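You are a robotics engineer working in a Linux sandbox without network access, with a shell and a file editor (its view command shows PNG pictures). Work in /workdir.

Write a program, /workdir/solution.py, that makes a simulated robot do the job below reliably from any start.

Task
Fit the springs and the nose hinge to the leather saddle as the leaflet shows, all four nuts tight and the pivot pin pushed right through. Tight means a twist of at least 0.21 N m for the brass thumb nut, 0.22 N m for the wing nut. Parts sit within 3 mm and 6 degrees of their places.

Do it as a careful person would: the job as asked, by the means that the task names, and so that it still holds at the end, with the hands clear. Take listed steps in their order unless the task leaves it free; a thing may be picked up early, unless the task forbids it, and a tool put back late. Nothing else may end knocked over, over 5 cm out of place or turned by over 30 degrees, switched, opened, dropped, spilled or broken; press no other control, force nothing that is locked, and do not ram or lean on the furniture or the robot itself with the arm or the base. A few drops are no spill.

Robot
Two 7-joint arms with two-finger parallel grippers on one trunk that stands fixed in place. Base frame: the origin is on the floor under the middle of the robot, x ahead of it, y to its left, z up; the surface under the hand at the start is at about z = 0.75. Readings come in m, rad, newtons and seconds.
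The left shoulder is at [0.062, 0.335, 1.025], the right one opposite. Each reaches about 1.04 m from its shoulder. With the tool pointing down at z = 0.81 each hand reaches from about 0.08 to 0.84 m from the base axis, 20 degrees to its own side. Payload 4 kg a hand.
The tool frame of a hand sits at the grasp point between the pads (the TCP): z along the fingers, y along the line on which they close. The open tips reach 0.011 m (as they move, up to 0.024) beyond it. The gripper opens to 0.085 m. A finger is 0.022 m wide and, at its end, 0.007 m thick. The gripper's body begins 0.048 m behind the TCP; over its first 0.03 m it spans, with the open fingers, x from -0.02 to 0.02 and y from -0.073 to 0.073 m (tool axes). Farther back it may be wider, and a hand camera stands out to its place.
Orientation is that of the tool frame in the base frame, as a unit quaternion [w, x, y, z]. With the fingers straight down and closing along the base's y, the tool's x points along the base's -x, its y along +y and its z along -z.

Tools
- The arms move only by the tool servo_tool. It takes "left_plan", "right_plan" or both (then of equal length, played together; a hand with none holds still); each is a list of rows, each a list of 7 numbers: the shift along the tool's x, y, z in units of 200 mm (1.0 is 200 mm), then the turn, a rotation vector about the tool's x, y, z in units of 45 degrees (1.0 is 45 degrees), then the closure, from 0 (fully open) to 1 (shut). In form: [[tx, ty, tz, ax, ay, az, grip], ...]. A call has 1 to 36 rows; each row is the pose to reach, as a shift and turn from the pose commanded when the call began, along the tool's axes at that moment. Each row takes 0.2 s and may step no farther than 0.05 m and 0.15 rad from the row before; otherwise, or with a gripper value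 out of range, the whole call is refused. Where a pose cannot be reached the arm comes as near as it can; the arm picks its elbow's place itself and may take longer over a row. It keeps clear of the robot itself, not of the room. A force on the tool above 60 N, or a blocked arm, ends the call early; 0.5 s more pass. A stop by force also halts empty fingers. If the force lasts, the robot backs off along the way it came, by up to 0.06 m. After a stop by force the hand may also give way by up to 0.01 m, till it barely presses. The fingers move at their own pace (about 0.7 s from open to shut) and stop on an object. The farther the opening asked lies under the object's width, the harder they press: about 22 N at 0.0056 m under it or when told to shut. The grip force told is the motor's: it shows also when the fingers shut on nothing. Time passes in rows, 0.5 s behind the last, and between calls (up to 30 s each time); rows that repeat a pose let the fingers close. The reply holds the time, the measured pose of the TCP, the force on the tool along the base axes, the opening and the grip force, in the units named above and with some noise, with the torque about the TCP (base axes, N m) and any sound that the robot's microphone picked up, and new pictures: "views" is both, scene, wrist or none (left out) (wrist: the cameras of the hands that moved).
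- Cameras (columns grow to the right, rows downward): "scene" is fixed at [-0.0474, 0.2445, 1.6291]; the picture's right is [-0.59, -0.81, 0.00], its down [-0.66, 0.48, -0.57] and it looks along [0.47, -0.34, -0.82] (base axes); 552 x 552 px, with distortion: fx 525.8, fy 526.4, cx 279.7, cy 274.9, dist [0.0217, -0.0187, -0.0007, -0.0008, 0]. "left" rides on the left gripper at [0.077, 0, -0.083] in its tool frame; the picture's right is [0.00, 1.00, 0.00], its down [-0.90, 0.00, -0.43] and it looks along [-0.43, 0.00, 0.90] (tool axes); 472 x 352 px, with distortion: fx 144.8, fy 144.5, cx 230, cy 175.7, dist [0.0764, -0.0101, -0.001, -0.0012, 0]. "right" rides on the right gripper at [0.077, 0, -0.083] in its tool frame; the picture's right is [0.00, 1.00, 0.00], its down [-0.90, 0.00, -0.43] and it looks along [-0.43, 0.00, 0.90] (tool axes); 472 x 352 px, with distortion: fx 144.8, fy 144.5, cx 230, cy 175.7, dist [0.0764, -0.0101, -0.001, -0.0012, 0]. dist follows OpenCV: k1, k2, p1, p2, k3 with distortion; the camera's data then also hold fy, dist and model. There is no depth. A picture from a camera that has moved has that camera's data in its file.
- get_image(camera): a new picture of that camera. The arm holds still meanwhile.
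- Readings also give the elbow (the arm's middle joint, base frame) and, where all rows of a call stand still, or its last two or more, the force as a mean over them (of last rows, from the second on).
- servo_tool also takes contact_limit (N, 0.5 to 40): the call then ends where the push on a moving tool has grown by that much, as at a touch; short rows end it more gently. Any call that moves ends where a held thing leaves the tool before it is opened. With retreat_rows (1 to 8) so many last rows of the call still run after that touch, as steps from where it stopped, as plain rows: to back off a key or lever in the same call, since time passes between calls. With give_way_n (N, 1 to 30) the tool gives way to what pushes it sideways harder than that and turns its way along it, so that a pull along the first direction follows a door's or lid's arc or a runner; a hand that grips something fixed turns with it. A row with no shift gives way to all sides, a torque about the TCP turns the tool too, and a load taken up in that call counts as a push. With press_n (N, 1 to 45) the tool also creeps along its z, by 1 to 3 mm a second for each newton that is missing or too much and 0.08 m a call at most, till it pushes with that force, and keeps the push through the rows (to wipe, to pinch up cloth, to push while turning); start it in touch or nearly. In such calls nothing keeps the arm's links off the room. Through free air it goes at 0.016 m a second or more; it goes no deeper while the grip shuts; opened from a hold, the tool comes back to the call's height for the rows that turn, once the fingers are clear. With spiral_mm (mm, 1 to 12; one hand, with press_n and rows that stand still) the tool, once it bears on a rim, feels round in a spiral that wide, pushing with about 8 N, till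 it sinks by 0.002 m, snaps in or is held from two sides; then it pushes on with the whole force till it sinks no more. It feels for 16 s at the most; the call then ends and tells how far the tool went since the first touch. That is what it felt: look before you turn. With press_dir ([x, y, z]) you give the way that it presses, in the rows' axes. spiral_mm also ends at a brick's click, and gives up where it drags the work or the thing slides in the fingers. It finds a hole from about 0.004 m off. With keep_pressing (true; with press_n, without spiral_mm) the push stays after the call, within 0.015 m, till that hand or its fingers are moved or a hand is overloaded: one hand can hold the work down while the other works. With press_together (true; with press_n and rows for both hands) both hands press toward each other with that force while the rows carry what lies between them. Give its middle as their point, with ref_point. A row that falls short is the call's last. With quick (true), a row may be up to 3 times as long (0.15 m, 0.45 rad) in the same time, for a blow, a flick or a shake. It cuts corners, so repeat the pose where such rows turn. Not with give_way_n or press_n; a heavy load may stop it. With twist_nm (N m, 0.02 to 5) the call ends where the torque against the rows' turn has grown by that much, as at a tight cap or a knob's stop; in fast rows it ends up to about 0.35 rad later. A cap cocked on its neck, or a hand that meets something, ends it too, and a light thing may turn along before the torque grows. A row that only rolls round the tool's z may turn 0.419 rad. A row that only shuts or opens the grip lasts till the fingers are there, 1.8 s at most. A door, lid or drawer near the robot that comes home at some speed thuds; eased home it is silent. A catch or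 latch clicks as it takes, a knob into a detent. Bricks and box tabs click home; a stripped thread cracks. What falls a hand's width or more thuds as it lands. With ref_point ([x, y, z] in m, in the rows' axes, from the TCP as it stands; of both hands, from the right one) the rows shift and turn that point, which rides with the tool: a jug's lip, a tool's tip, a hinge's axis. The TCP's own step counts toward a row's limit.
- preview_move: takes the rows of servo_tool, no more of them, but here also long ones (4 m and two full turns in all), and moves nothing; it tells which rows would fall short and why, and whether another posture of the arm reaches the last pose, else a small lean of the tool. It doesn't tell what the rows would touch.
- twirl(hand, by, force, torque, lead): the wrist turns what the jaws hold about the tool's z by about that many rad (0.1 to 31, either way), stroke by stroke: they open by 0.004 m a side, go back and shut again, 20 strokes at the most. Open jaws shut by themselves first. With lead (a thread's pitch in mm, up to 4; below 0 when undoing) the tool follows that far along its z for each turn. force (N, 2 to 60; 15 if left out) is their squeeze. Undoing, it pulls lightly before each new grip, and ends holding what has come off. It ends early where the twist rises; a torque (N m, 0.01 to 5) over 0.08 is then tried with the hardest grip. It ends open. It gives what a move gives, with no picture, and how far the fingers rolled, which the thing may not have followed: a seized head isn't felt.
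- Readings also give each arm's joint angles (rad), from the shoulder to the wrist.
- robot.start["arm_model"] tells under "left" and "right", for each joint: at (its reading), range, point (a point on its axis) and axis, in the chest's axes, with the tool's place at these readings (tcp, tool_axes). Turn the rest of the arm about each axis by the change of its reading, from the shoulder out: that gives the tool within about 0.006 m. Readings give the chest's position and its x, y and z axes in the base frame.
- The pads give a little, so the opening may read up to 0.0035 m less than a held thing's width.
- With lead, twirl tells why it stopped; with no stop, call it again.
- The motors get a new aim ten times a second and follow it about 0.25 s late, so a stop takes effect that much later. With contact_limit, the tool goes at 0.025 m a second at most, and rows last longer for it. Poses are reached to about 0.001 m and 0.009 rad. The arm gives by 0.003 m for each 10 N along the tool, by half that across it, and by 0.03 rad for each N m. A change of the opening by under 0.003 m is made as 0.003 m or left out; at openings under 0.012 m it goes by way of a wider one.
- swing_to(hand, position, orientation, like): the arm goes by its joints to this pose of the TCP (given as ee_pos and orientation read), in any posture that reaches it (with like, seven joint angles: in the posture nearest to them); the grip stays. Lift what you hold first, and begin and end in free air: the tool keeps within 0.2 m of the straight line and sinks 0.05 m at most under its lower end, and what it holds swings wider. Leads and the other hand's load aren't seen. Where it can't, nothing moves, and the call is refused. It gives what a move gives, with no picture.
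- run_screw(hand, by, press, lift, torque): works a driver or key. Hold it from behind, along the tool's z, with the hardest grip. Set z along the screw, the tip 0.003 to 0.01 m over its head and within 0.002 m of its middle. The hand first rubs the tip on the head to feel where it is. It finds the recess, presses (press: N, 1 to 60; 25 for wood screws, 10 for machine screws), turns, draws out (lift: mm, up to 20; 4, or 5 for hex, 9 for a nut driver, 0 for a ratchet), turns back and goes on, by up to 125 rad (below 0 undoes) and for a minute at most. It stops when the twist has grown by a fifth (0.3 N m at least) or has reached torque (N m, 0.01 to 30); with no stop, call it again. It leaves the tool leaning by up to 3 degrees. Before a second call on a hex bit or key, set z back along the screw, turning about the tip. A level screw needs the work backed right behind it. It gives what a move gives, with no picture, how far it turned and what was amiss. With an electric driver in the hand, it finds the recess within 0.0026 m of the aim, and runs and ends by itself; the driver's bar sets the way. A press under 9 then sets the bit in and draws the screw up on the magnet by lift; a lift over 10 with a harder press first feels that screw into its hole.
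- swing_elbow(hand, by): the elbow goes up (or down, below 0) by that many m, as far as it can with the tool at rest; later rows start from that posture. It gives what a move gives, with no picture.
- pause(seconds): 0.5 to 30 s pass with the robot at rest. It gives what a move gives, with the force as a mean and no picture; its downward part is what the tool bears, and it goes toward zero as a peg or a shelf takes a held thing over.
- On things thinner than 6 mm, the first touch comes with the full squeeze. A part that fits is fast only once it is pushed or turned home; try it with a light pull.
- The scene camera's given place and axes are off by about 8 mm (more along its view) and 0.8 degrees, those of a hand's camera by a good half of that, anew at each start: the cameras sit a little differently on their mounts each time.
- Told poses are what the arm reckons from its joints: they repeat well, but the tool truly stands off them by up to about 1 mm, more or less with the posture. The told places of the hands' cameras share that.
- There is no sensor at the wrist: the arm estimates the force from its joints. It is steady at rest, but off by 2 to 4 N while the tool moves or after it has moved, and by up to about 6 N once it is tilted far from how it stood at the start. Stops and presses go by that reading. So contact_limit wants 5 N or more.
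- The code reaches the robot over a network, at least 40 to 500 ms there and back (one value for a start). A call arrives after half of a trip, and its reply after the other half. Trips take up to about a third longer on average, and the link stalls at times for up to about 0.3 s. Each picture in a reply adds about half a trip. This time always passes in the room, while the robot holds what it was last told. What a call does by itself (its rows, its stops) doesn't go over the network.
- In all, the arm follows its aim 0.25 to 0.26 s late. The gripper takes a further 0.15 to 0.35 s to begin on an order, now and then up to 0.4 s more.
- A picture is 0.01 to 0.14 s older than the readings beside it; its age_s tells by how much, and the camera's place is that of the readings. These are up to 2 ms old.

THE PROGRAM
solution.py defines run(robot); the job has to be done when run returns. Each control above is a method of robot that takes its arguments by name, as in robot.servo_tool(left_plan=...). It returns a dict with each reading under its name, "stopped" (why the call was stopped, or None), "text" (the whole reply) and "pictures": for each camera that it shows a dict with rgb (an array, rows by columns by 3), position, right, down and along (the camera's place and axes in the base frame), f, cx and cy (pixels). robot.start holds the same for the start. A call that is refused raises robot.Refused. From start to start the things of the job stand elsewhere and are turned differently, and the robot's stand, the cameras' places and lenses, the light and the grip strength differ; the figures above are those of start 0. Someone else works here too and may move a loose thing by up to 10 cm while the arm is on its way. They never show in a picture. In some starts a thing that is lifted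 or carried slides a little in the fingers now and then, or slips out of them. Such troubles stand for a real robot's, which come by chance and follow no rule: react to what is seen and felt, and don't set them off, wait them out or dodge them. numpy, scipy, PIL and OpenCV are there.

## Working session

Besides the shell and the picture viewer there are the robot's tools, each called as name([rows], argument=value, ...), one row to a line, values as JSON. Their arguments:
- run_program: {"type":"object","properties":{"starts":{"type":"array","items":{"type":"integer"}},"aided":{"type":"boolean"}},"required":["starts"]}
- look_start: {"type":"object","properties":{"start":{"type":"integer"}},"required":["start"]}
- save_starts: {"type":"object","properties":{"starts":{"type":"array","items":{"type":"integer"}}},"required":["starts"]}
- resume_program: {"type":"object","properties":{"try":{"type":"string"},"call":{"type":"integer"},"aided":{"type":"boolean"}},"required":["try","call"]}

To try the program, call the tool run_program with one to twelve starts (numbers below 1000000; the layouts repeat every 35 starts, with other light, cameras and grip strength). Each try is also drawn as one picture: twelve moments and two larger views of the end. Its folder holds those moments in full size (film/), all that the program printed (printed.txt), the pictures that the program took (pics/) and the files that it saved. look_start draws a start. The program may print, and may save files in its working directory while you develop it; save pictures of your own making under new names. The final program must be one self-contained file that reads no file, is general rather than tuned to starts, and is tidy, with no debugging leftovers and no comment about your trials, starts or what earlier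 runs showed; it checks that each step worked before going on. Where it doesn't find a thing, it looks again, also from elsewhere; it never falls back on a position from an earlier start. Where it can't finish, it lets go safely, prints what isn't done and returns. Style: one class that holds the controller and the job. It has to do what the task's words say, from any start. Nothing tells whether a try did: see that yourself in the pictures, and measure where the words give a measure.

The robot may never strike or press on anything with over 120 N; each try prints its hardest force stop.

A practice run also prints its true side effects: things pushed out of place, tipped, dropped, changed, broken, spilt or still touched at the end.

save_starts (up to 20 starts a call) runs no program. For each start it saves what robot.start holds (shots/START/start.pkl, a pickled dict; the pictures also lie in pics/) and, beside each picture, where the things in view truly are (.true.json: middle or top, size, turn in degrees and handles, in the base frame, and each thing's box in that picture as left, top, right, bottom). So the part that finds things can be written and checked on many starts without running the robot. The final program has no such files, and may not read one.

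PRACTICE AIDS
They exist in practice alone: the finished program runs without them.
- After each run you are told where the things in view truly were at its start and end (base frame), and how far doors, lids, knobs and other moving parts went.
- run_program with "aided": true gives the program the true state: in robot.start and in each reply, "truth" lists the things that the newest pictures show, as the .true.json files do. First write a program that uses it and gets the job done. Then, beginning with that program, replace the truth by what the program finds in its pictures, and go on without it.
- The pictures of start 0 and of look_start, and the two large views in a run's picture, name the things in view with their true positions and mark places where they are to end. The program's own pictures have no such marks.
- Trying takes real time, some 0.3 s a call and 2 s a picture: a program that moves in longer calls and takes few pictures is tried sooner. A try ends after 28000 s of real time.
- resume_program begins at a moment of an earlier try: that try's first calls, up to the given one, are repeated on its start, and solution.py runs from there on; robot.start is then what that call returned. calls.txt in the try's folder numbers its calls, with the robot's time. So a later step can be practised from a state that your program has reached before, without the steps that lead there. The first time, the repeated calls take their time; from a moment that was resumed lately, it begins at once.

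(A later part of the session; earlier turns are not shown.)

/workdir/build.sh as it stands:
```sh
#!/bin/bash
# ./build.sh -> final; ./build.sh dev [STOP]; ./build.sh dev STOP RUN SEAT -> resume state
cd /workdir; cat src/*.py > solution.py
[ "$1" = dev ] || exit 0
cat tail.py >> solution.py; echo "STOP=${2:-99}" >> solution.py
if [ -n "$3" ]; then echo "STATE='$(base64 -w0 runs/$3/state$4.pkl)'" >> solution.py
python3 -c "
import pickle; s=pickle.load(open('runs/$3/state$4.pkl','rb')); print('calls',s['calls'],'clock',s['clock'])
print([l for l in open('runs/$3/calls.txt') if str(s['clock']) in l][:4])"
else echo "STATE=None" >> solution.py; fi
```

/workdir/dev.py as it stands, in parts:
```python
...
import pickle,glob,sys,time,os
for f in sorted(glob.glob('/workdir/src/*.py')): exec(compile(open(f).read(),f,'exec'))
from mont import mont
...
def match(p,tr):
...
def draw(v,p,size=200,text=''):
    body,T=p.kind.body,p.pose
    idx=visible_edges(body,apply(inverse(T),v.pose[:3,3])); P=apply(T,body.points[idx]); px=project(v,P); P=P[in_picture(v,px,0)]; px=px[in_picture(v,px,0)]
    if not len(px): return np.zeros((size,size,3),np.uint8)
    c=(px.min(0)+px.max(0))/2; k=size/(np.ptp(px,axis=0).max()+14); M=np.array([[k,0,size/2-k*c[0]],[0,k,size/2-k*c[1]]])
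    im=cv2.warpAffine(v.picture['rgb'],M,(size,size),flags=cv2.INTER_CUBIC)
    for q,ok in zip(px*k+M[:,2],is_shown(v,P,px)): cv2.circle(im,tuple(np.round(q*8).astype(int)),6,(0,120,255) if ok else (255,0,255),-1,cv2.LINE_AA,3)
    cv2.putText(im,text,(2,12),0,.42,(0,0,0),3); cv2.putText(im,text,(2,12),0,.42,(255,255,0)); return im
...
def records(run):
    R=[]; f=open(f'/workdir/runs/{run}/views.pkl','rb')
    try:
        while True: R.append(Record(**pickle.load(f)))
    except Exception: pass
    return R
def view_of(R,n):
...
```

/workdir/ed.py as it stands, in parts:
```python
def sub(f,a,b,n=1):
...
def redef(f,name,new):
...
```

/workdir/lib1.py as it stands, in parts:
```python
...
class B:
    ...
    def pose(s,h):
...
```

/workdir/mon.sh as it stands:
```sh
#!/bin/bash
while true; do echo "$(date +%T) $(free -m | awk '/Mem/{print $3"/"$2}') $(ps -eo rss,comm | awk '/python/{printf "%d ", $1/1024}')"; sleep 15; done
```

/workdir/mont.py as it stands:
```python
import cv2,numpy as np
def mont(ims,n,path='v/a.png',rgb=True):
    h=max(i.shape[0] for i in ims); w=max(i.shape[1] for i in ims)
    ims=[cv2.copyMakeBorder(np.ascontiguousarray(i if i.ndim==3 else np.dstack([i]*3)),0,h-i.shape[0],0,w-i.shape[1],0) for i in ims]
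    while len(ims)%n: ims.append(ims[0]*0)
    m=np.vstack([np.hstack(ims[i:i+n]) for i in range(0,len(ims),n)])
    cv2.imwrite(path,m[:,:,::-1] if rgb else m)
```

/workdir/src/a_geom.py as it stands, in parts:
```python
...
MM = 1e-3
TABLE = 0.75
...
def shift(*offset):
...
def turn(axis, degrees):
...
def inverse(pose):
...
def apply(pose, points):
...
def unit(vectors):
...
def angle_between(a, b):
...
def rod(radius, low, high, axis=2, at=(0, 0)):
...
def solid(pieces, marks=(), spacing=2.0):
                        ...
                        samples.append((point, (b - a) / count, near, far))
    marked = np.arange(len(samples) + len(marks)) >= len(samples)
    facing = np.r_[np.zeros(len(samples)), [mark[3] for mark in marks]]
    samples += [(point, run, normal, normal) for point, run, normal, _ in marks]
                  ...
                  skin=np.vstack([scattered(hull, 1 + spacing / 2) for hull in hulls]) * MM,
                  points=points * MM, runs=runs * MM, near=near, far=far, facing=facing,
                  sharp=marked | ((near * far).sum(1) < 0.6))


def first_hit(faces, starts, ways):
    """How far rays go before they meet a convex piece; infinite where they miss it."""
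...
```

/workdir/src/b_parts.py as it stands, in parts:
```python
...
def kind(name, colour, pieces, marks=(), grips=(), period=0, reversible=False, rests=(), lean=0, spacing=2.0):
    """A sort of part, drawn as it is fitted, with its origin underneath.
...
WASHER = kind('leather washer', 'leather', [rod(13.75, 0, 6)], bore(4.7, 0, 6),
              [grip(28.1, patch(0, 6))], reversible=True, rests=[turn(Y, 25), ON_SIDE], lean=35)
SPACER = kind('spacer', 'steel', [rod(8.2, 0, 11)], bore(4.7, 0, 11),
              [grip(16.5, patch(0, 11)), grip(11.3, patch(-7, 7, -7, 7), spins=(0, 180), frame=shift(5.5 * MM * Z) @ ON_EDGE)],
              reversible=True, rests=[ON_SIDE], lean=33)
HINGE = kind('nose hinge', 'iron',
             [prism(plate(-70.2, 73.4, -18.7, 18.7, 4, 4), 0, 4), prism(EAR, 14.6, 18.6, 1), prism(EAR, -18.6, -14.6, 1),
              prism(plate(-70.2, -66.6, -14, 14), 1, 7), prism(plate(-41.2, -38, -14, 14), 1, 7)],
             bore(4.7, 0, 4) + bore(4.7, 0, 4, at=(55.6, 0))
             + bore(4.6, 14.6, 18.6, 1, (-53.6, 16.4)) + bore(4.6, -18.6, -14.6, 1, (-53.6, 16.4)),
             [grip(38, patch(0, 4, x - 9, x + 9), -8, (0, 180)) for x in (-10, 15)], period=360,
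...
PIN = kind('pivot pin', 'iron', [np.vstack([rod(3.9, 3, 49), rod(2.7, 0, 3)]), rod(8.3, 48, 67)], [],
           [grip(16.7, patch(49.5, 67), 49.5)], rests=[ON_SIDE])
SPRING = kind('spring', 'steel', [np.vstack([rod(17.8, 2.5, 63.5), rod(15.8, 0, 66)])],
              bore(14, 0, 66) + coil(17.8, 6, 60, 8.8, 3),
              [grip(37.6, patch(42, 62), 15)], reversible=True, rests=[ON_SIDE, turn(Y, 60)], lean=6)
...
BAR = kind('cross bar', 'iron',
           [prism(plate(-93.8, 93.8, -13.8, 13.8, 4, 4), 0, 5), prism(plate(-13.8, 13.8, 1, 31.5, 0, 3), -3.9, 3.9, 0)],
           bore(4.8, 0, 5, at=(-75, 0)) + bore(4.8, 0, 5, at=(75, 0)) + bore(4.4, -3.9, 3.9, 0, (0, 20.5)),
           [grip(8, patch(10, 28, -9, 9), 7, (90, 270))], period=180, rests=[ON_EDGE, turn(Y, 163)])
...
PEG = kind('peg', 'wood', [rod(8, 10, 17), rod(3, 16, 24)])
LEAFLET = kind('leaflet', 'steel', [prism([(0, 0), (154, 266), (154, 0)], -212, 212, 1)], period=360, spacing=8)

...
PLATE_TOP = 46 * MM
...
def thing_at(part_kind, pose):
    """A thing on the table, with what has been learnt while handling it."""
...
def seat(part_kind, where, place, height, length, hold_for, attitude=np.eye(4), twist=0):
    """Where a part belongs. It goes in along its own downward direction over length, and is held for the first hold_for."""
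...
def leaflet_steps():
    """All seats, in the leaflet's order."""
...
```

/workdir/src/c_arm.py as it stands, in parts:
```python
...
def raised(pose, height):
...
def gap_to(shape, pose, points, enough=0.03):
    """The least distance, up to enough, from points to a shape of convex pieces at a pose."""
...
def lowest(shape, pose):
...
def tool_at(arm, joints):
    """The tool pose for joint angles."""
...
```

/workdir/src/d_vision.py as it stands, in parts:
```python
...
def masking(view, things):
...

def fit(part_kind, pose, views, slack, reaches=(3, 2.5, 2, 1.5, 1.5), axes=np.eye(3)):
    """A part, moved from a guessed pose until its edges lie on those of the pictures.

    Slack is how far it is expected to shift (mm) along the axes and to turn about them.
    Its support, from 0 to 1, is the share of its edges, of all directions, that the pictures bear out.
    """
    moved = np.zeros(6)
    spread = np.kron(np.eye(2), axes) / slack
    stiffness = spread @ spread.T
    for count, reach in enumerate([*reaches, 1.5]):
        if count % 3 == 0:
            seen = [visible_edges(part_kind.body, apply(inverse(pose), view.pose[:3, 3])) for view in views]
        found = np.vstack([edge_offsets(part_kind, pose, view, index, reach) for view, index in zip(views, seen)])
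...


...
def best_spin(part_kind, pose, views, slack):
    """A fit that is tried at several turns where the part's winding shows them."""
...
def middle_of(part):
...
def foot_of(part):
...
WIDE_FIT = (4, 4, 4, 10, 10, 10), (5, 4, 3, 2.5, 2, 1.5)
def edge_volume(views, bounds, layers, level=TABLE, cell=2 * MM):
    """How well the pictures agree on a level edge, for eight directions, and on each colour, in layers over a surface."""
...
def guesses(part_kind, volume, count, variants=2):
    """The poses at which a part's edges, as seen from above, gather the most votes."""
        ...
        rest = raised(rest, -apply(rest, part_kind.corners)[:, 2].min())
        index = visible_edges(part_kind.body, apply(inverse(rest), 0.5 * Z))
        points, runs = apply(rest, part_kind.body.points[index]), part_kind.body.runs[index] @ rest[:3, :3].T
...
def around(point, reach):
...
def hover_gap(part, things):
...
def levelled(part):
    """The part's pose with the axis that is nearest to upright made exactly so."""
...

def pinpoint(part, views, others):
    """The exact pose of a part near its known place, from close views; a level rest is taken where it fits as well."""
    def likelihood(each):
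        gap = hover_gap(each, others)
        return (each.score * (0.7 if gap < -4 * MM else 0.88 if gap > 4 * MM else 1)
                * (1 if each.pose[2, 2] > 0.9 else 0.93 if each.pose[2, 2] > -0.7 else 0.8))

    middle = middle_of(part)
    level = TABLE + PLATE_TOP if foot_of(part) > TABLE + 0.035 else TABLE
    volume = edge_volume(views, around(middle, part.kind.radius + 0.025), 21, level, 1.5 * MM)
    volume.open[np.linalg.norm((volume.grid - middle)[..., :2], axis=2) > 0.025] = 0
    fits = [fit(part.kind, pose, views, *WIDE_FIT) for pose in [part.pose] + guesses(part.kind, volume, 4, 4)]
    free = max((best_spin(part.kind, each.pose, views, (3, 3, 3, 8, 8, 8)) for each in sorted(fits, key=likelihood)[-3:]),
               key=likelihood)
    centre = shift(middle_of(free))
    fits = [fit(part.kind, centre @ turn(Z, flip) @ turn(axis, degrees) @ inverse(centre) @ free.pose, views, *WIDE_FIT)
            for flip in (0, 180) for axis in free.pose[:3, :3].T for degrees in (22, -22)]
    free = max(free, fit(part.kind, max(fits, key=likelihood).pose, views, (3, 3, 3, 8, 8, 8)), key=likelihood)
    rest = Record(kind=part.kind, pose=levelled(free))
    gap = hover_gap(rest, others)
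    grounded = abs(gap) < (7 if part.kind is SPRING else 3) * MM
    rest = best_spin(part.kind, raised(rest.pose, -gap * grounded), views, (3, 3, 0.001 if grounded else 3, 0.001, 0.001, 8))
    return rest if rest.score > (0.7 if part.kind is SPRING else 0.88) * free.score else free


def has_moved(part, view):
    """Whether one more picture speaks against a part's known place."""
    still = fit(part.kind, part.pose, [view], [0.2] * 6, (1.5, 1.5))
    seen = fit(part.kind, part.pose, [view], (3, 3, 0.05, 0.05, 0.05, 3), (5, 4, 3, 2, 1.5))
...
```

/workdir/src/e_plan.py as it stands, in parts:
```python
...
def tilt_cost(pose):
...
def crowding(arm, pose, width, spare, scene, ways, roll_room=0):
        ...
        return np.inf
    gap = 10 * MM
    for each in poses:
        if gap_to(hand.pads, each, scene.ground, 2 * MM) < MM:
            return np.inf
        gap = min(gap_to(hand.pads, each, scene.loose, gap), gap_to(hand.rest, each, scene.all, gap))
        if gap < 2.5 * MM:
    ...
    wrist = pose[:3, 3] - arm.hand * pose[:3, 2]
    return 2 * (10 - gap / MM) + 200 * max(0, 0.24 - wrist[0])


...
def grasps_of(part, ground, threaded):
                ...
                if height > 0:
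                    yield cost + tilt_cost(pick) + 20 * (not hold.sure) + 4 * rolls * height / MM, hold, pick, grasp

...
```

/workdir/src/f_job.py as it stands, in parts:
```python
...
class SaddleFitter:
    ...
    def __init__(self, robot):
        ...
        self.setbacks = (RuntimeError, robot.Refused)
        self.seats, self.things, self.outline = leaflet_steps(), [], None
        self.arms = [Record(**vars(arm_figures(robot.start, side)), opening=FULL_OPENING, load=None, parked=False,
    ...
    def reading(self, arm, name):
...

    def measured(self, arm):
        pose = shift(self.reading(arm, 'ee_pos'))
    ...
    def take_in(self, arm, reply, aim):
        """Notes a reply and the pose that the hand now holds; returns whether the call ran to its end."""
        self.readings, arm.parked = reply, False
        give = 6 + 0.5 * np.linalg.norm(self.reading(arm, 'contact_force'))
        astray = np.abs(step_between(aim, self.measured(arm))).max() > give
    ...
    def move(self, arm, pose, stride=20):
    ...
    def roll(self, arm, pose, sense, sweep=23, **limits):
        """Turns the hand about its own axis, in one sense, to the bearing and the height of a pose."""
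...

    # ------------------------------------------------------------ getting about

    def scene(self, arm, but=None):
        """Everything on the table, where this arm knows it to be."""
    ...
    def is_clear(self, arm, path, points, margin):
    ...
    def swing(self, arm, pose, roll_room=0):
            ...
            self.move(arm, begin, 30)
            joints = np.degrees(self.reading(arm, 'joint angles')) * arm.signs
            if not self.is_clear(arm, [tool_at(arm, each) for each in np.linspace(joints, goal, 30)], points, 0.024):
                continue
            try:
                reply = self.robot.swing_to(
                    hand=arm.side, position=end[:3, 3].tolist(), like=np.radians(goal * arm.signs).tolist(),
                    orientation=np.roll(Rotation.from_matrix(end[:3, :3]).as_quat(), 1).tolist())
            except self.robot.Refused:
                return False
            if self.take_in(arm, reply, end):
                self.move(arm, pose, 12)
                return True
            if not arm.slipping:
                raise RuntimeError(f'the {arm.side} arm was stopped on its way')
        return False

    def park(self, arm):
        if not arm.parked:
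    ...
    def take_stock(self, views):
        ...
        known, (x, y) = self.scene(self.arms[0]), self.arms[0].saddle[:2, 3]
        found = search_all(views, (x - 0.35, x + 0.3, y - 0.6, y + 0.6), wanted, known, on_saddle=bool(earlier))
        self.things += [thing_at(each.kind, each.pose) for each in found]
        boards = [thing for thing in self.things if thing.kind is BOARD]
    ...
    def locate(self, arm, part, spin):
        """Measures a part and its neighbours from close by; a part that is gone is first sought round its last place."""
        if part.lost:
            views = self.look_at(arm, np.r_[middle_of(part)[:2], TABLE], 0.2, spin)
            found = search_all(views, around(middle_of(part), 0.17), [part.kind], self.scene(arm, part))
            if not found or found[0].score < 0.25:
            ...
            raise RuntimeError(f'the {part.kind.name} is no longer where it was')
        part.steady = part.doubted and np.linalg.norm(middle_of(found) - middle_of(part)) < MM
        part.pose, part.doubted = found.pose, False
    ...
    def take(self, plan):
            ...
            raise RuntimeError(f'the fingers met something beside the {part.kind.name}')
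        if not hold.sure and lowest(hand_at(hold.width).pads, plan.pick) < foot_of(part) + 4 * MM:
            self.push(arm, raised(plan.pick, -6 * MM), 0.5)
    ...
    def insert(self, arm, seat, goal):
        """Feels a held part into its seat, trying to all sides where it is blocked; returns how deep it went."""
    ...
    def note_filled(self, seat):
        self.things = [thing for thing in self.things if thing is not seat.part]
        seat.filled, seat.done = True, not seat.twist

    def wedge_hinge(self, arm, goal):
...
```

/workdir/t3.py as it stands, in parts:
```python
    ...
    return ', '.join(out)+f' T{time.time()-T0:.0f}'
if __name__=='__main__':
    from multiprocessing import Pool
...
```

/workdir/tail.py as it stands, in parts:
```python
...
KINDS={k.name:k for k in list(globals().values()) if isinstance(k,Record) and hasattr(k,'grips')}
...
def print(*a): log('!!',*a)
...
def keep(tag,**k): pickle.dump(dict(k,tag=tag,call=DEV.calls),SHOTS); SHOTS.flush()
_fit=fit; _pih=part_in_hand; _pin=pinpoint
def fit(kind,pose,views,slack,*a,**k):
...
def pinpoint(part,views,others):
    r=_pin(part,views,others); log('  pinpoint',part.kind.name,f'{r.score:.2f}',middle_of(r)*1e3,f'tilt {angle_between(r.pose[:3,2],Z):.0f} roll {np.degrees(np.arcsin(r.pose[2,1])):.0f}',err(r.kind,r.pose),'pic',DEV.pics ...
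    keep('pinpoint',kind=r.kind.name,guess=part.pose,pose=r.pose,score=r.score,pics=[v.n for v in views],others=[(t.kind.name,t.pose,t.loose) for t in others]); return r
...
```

```bash
cd /workdir && cat > /tmp/e7.py <<'E'
import sys; sys.path.insert(0,'/workdir')
from ed import *
redef('a','visible_edges','''
def visible_edges(body, eye, up=None):
    """Indices of the edge samples that are seen from the eye; given the way up, also those that mirror the horizon."""
    rays = unit(eye - body.points)
    near, far = (rays * body.near).sum(1), (rays * body.far).sum(1)
    lines = body.sharp
    if up is not None:
        lines = lines | ((2 * near * (body.near @ up) > rays @ up) != (2 * far * (body.far @ up) > rays @ up))
    index = np.flatnonzero(((near > body.facing) != (far > body.facing)) | ((near > body.facing) & lines))
    for faces in body.planes:
        index = index[np.isinf(first_hit(faces, body.points[index] + 0.4 * MM * rays[index], rays[index]))]
    return index
''')
sub('d',"            seen = [visible_edges(part_kind.body, apply(inverse(pose), view.pose[:3, 3])) for view in views]",
"            up = pose[2, :3] if part_kind is SPACER else None\n            seen = [visible_edges(part_kind.body, apply(inverse(pose), view.pose[:3, 3]), up) for view in views]")
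sub('d',"visible_edges(part_kind.body, apply(inverse(rest), 0.5 * Z))","visible_edges(part_kind.body, apply(inverse(rest), 0.5 * Z), rest[2, :3] if part_kind is SPACER else None)")
redef('d','pinpoint','''
def pinpoint(part, views, others):
    """The exact pose of a part near its known place, from close views."""
    def likelihood(each):
        gap, level = hover_gap(each, others), np.allclose(levelled(each)[:3, 2], each.pose[:3, 2], atol=1e-3)
        afloat = 0.9 if part.kind in (WASHER, HINGE, PIN, BAR) else 0.7
        return (each.score * (0.7 if gap < -4 * MM else afloat if gap > 3 * MM else 1)
                * (1 if level else 0.72 if part.kind in (SPRING, SPACER) else 0.88)
                * (1 if each.pose[2, 2] > 0.9 else 0.93 if each.pose[2, 2] > -0.7 else 0.8))

    def at_rest(each):
        rest = Record(kind=part.kind, pose=levelled(each))
        gap = hover_gap(rest, others)
        grounded = abs(gap) < (6 if part.kind in (SPRING, SPACER) else 3) * MM
        return best_spin(part.kind, raised(rest.pose, -gap * grounded), views, (3, 3, 0.001 if grounded else 3, 0.001, 0.001, 8))

    middle = middle_of(part)
    floor = TABLE + PLATE_TOP if foot_of(part) > TABLE + 0.035 else TABLE
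    volume = edge_volume(views, around(middle, part.kind.radius + 0.025), 21, floor, 1.5 * MM)
    volume.open[np.linalg.norm((volume.grid - middle)[..., :2], axis=2) > 0.025] = 0
    fits = [fit(part.kind, pose, views, *WIDE_FIT) for pose in [part.pose] + guesses(part.kind, volume, 4, 4)]
    best = max(fits, key=likelihood)
    centre = shift(middle_of(best))
    fits += [fit(part.kind, centre @ turn(Z, flip) @ turn(axis, degrees) @ inverse(centre) @ best.pose, views, *WIDE_FIT)
             for flip in (0, 180) for axis in best.pose[:3, :3].T for degrees in (22, -22)]
    fits = [best_spin(part.kind, each.pose, views, (3, 3, 3, 8, 8, 8)) for each in sorted(fits, key=likelihood)[-5:]]
    return max(fits + [at_rest(each) for each in fits], key=likelihood)
''')
sub('f',"np.linalg.norm(middle_of(found) - middle_of(part)) < MM","np.linalg.norm(middle_of(found) - middle_of(part)) < 5 * MM")
# swings
sub('f',"""            try:
                reply = self.robot.swing_to(
                    hand=arm.side, position=end[:3, 3].tolist(), like=np.radians(goal * arm.signs).tolist(),
                    orientation=np.roll(Rotation.from_matrix(end[:3, :3]).as_quat(), 1).tolist())
            except self.robot.Refused:
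                return False
            if self.take_in(arm, reply, end):
                self.move(arm, pose, 12)
                return True
            if not arm.slipping:
                raise RuntimeError(f'the {arm.side} arm was stopped on its way')
        return False
""","""            if not self.turn_joints(arm, goal, end):
                return False
            self.move(arm, pose, 12)
            return True
        return False
""")
sub('f',"""            joints = np.degrees(self.reading(arm, 'joint angles')) * arm.signs
            if not self.is_clear(arm, [tool_at(arm, each) for each in np.linspace(joints, goal, 30)], points, 0.024):""",
"""            if not self.is_clear(arm, [tool_at(arm, each) for each in np.linspace(self.joints(arm), goal, 30)], points, 0.024):""")
sub('f',"    def measured(self, arm):","""    def joints(self, arm):
        return np.degrees(self.reading(arm, 'joint angles')) * arm.signs

    def measured(self, arm):""")
sub('f',"    # ------------------------------------------------------------ getting about\n",'''    def turn_joints(self, arm, joints, pose, splits=3):
        """Goes evenly by the joints, in stages where the curve is too wide for one call; returns whether it got there."""
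        try:
            reply = self.robot.swing_to(hand=arm.side, position=pose[:3, 3].tolist(), like=np.radians(joints * arm.signs).tolist(),
                                        orientation=np.roll(Rotation.from_matrix(pose[:3, :3]).as_quat(), 1).tolist())
        except self.robot.Refused:
            halfway = (self.joints(arm) + joints) / 2
            return (splits > 0 and self.turn_joints(arm, halfway, tool_at(arm, halfway), splits - 1)
                    and self.turn_joints(arm, joints, pose, splits - 1))
        if self.take_in(arm, reply, pose):
            return True
        if arm.slipping:
            return self.turn_joints(arm, joints, pose, splits)
        raise RuntimeError(f'the {arm.side} arm was stopped on its way')

    # ------------------------------------------------------------ getting about
''')
sub('f',"give = 6 + 0.5","give = 8 + 0.5")
# margins beside boards, rolling nuts
sub('e',"""    gap = 10 * MM
    for each in poses:
        if gap_to(hand.pads, each, scene.ground, 2 * MM) < MM:
            return np.inf
""","""    gap, beside = 10 * MM, gap_to(hand.pads, raised(pose, 4 * MM), scene.ground, 5 * MM)
    for each in poses:
        if beside < 1.8 * MM or gap_to(hand.pads, each, scene.ground, 2 * MM) < MM:
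            return np.inf
""")
sub('e',"return 2 * (10 - gap / MM) + 200","return 2 * (10 - gap / MM) + 3 * (5 - beside / MM) ** 2 + 200")
sub('e',"+ 4 * rolls * height / MM, hold","+ rolls * (4 * height / MM + tilt_cost(pick) * 3), hold")
sub('f',"if not hold.sure and lowest(","if not hold.sure and abs(part.pose[2, 1]) > 0.12 and lowest(")
sub('tail.py',"np.arcsin(r.pose[2,1])","np.arcsin(.9999*r.pose[2,1])")
E
python3 /tmp/e7.py; cat > pp.py <<'E'
# offline: redo all recorded pinpoints of runs matching argv[1] (kinds matching argv[2]); prints those that are off
from dev import *
def one(run):
    R=records(run); out=[]
    for r in R:
        if r.tag!='pinpoint' or (len(sys.argv)>2 and sys.argv[2] not in r.kind): continue
        others=[Record(kind=KINDS[n],pose=p,loose=l) for n,p,l in r.others]
        vs=[masking(view_of(R,n),[o for o in others if o.kind.grips]) for n in r.pics]
        f=pinpoint(Record(kind=KINDS[r.kind],pose=r.guess),vs,others); t=match(f,vs[-1].truth or []); tl=angle_between(f.pose[:3,2],Z)
        e=np.linalg.norm(middle_of(f)-t['centre'])*1e3 if t else 0
        out.append(f"{r.pics[-1]}{r.kind.split()[-1][:2] if 'nut' not in r.kind else r.kind[:2]} {r.score:.2f}>{f.score:.2f}".replace('0.','.')+(f' e{e:.0f}' if e>2.5 else '')+(f" t{tl:.0f}/{t and t.get('tilt')}" if tl>.5 or t and t.get('tilt',0)>3 else ''))
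    return run+' '+', '.join(out)
if __name__=='__main__':
    from multiprocessing import Pool
    for o in Pool(2).imap(one,[os.path.basename(d) for d in sorted(glob.glob('runs/'+sys.argv[1])) if os.path.exists(d+'/views.pkl')],1): print(o,flush=True)
E
python3 pp.py '03[013]_*'
```

```text
030_start2 17wa .58>.59, 23wa .63>.64, 29sp .51>.51, 36sp .48>.49 t0/180, 43sp .53>.54 t0/180, 49sp .46>.46, 58hi .51>.51, 64wi .39>.39, 69wi .48>.48 t91/None, 73wi .49>.49 t91/None, 136wi .19>.43 t144/None, 170wi .23>.44 t144/None
031_start0 17wa .68>.68, 23wa .69>.69, 29sp .64>.64, 35sp .66>.66, 41hi .55>.55, 47wi .41>.42 t92/None, 52wi .47>.47, 57wi .50>.50 t91/None, 61wi .03>.05 t90/None, 81wi .08>.07 t90/None
031_start1 17wa .57>.57, 23wa .53>.53, 29sp .53>.54, 38sp .52>.53, 47hi .54>.54, 53wi .53>.52 t90/None, 58wi .05>.05 t90/None, 64wi .35>.53 t145/None, 69wi .52>.52 t146/None, 74wi .43>.42 t87/None, 77wi .43>.43 t87/None, 80wi .42>.42 t85/None, 83wi .44>.44 t86/None, 86wi .44>.44 t87/None, 89wi .43>.43 t87/None, 92wi .43>.43 t86/None, 95wi .43>.43 t86/None, 98wi .49>.49 t146/None, 103wi .47>.47 t146/None, 108wi .49>.49 t146/None, 113wi .50>.50 t146/None
031_start11 17wa .54>.54, 23wa .55>.55, 29sp .46>.47, 38sp .47>.48, 47hi .42>.42, 53wi .38>.38, 58wi .39>.39, 63bl .35>.55 t65/65, 68bl .05>.05 e127 t90/90, 75bl .56>.56 t90/90, 82bl .60>.60 t90/90, 87bl .58>.59 t90/90, 93bl .56>.57 t90/90, 102pi .42>.42 e3 t90/6, 108sp .20>.43, 114sp .21>.48, 137sp .22>.42, 143cu .52>.53, 149cu .40>.41, 155wa .57>.58, 161wa .55>.57, 167ba .43>.43 t5/5, 173th .44>.44, 178th .49>.50, 183th .42>.43, 188th .45>.46, 193th .49>.49, 198th .48>.49, 203th .45>.45, 208th .46>.46, 213th .48>.48, 218th .48>.49, 223th .44>.50 t9/0, 228th .45>.46
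031_start14 17wa .63>.63, 23wa .60>.60, 29sp .60>.60, 38sp .53>.53, 44hi .54>.55, 50wi .42>.42, 55wi .41>.41, 60wi .52>.52 t90/None, 65wi .47>.47 t89/None, 69wi .04>.05 t55/None, 75wi .45>.45 t91/None, 80wi .38>.41 t126/None, 83wi .41>.43 t125/None, 86wi .42>.42 t127/None, 89wi .43>.44 t125/None, 92wi .39>.40 t125/None, 95wi .40>.40 t124/None, 98wi .44>.44 t126/None, 101wi .46>.47 t126/None, 104wi .43>.43 t125/None, 107wi .43>.43 t126/None, 110wi .44>.44 t125/None, 113wi .43>.43 t125/None, 116wi .41>.42 t125/None, 119wi .40>.40 t125/None, 122wi .45>.45 t127/None, 125wi .45>.45 t126/None
031_start22 17wa .68>.68, 23wa .68>.69, 29sp .60>.61, 36sp .32>.27 e3 t90/90, 40sp .27>.25 t90/90, 49sp .63>.63, 58hi .61>.61, 64wi .48>.50 t91/None, 68wi .49>.50 t90/None, 72wi .52>.52 t88/None, 76wi .55>.55 t91/None, 81wi .46>.46, 86wi .53>.54 t91/None, 89wi .52>.53 t90/None, 92wi .52>.52 t92/None, 95wi .53>.53 t88/None, 98wi .56>.56 t90/None, 101wi .58>.58 t91/None, 104wi .54>.54 t92/None, 107wi .52>.52 t91/None, 110wi .54>.54 t90/None, 113wi .53>.53 t92/None, 116wi .49>.50 t91/None, 119wi .52>.52 t91/None, 122wi .56>.57 t90/None, 125wi .57>.57 t90/None, 128wi .53>.53 t92/None, 131wi .52>.52 t92/None, 134wi .51>.52 t92/None, 137wi .52>.53 t91/None, 140wi .54>.54 t91/None, 143wi .52>.52 t91/None, 146wi .58>.58 t90/None, 149wi .57>.57 t90/None, 152wi .50>.50 t91/None, 155wi .54>.54 t92/None
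031_start5 
031_start7 17wa .70>.70, 23wa .68>.69, 29sp .58>.58, 38sp .64>.64, 44hi .59>.59, 50wi .45>.45, 55wi .54>.54 t90/None, 60wi .47>.49 t90/None, 65wi .57>.57 t92/None, 70wi .44>.44 t123/None, 73wi .43>.44 t122/None, 76wi .43>.43 t123/None, 79wi .43>.43 t122/None, 82wi .44>.44 t122/None, 85wi .43>.43 t122/None, 88wi .41>.41 t122/None, 91wi .42>.41 t121/None, 94wi .45>.45 t123/None, 97wi .44>.46 t123/None, 100wi .45>.44 t123/None, 103wi .43>.44 t122/None, 106wi .43>.43 t123/None, 109wi .43>.43 t121/None, 112wi .41>.41 t122/None, 115wi .41>.41 t122/None, 118wi .47>.48 t123/None, 121wi .45>.48 t123/None
031_start8 
033_start0 17wi .51>.51 t90/None, 22wi .46>.46, 25wi .48>.48 t91/None, 30wi .45>.45, 33sp .26>.26 t90/90
033_start1 17bl .69>.69 t90/90, 22wi .55>.55 t90/None, 27wi .45>.45, 30wa .48>.49, 33wi .43>.43 t85/None, 36wi .40>.40 t78/None, 41wi .48>.48, 44sp .54>.53
033_start14 17wi .57>.57 t90/None, 21wi .42>.42, 24wi .50>.50 t90/None, 29wi .50>.50, 32sp .41>.41 t58/56, 37sp .37>.37 e4 t90/91
033_start22 17cu .61>.61 t32/34, 22wi .53>.53 t90/None
033_start5 17wi .55>.55 t90/None, 21wi .16>.15 t90/None, 27wi .51>.51 t124/None, 32wi .48>.48, 35sp .52>.40 t90/90, 39sp .48>.50 t90/90, 43sp .39>.31 e3 t90/90, 47sp .41>.42 t90/90, 52sp .45>.45, 55sp .44>.35 t90/90, 60sp .43>.43
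033_start7 17wi .53>.53 t90/None, 22wi .44>.44
033_start8 17sp .24>.23 e3 t90/90, 21sp .28>.25 t74/90, 25sp .29>.28 t90/90, 29sp .33>.28 t104/90, 33sp .34>.24 e3 t90/90
```

```bash
cd /workdir && cat > /tmp/e8.py <<'E'
import sys; sys.path.insert(0,'/workdir')
from ed import *
redef('a','visible_edges','''
def visible_edges(body, eye, up=None):
    """Indices of the edge samples that are seen from the eye; given the way up, of those round the faces that glint."""
    rays = unit(eye - body.points)
    near, far = (rays * body.near).sum(1), (rays * body.far).sum(1)
    if up is not None:
        near, far = (np.where(body.marked | (2 * facing * (normals @ up) > rays @ up), facing, 0)
                     for facing, normals in ((near, body.near), (far, body.far)))
    index = np.flatnonzero(((near > body.facing) != (far > body.facing)) | ((near > body.facing) & body.sharp))
    for faces in body.planes:
        index = index[np.isinf(first_hit(faces, body.points[index] + 0.4 * MM * rays[index], rays[index]))]
    return index
''')
sub('a',"facing=facing,\n","facing=facing, marked=marked,\n")
sub('d',", rest[2, :3] if part_kind is SPACER else None)",")")
sub('d',"up = pose[2, :3] if part_kind is SPACER else None","up = pose[2, :3] if by_glint else None")
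sub('d',"axes=np.eye(3)):","axes=np.eye(3), by_glint=None):")
sub('d',"""that the pictures bear out.
    \"\"\"
""","""that the pictures bear out.
    A lying spacer mirrors the table, so that often only its glint is seen.
    \"\"\"
    if by_glint is None and part_kind is SPACER and abs(pose[2, 2]) < 0.7:
        return max((fit(part_kind, pose, views, slack, reaches, axes, way) for way in (False, True)), key=score_of)
""")
E
python3 /tmp/e8.py; python3 pp.py '033_start[58]' spacer; python3 pp.py '031_start22' spacer; cat t2.py
```

```text
033_start5 35sp .52>.46 t90/90, 39sp .48>.55 t90/90, 43sp .39>.44 t90/90, 47sp .41>.46 t90/90, 52sp .45>.45, 55sp .44>.44 t90/90, 60sp .43>.43
033_start8 17sp .24>.35 t90/90, 21sp .28>.40 e3 t105/90, 25sp .29>.36 t90/90, 29sp .33>.37 t90/90, 33sp .34>.38 t90/90
031_start22 29sp .60>.61, 36sp .32>.41 e3 t105/90, 40sp .27>.27 t90/90, 49sp .63>.63
from dev import *
cv2.setNumThreads(1)
def one(run):
    vs,cal,tr=survey(run); S=cal['right'][1]; out=[run[9:]]; bad=[]; x,y=S[:2,3]
    want=[LEAFLET,BOARD,BOARD]+[s.kind for st in leaflet_steps() for s in st]
    ch=search(vs,(x-.35,x+.3,y-.56,y+.56),want,[Record(kind=SADDLE,pose=S)])
    pickle.dump([(p.kind.name,p.pose,p.score) for p in ch],open('cache/'+run+'.parts','wb'))
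    for p in ch:
        k=p.kind; want.remove(k); t=match(p,tr); d=np.linalg.norm(middle_of(p)-t['centre'])*1e3 if t and k is not WING_NUT else 0
        if d>6 or p.score<.3: out.append(f"{k.name} {p.score*100:.0f}d{d:.0f}"); bad.append(draw((best_views(vs,middle_of(p)) or vs)[0],p,150,text=f'{run[9:]} {out[-1]}'))
    return ', '.join(out+['MISSING '+k.name for k in want]),bad
if __name__=='__main__':
    from multiprocessing import Pool
    ims=[]
    for o,b in Pool(2).map(one,[os.path.basename(d) for a in sys.argv[1:] for d in sorted(glob.glob('runs/'+a))],1): print(o); ims+=b
    mont(ims,min(len(ims),12))
```

```bash
cd /workdir && cat > /tmp/e9.py <<'E'
import sys; sys.path.insert(0,'/workdir')
from ed import *
sub('d',"0.72 if part.kind in (SPRING, SPACER) else 0.88","0.68 if part.kind in (SPRING, SPACER) else 0.86")
sub('b',"LEAFLET = kind(","DECOY = kind('decoy', 'wood', [rod(8, 0, 2)])\nLEAFLET = kind(")
sub('f',"self.seats, self.things, self.outline = leaflet_steps(), [], None","self.seats, self.things, self.decoys, self.outline = leaflet_steps(), [], [], None")
sub('f',"""wanted, known, on_saddle=bool(earlier))
""","""wanted, known + self.decoys, on_saddle=bool(earlier))
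        self.decoys = self.decoys if found else []
""")
sub('f',"""        if part.lost:
            raise RuntimeError(f'the {part.kind.name} is no longer""","""        if part.lost:
            self.decoys.append(thing_at(DECOY, shift(middle_of(part))))
            raise RuntimeError(f'the {part.kind.name} is no longer""")
sub('f',"        seat.filled, seat.done = True, not seat.twist\n","        seat.filled, seat.done, self.decoys = True, not seat.twist, []\n")
E
python3 /tmp/e9.py; ./build.sh dev; python3 -c "import solution"; (nohup timeout 9000 ./mon.sh > /tmp/mon.log 2>&1 &) ; sleep 1; cat /tmp/mon.log
```

```text
22:43:43 389/3984 20 
```

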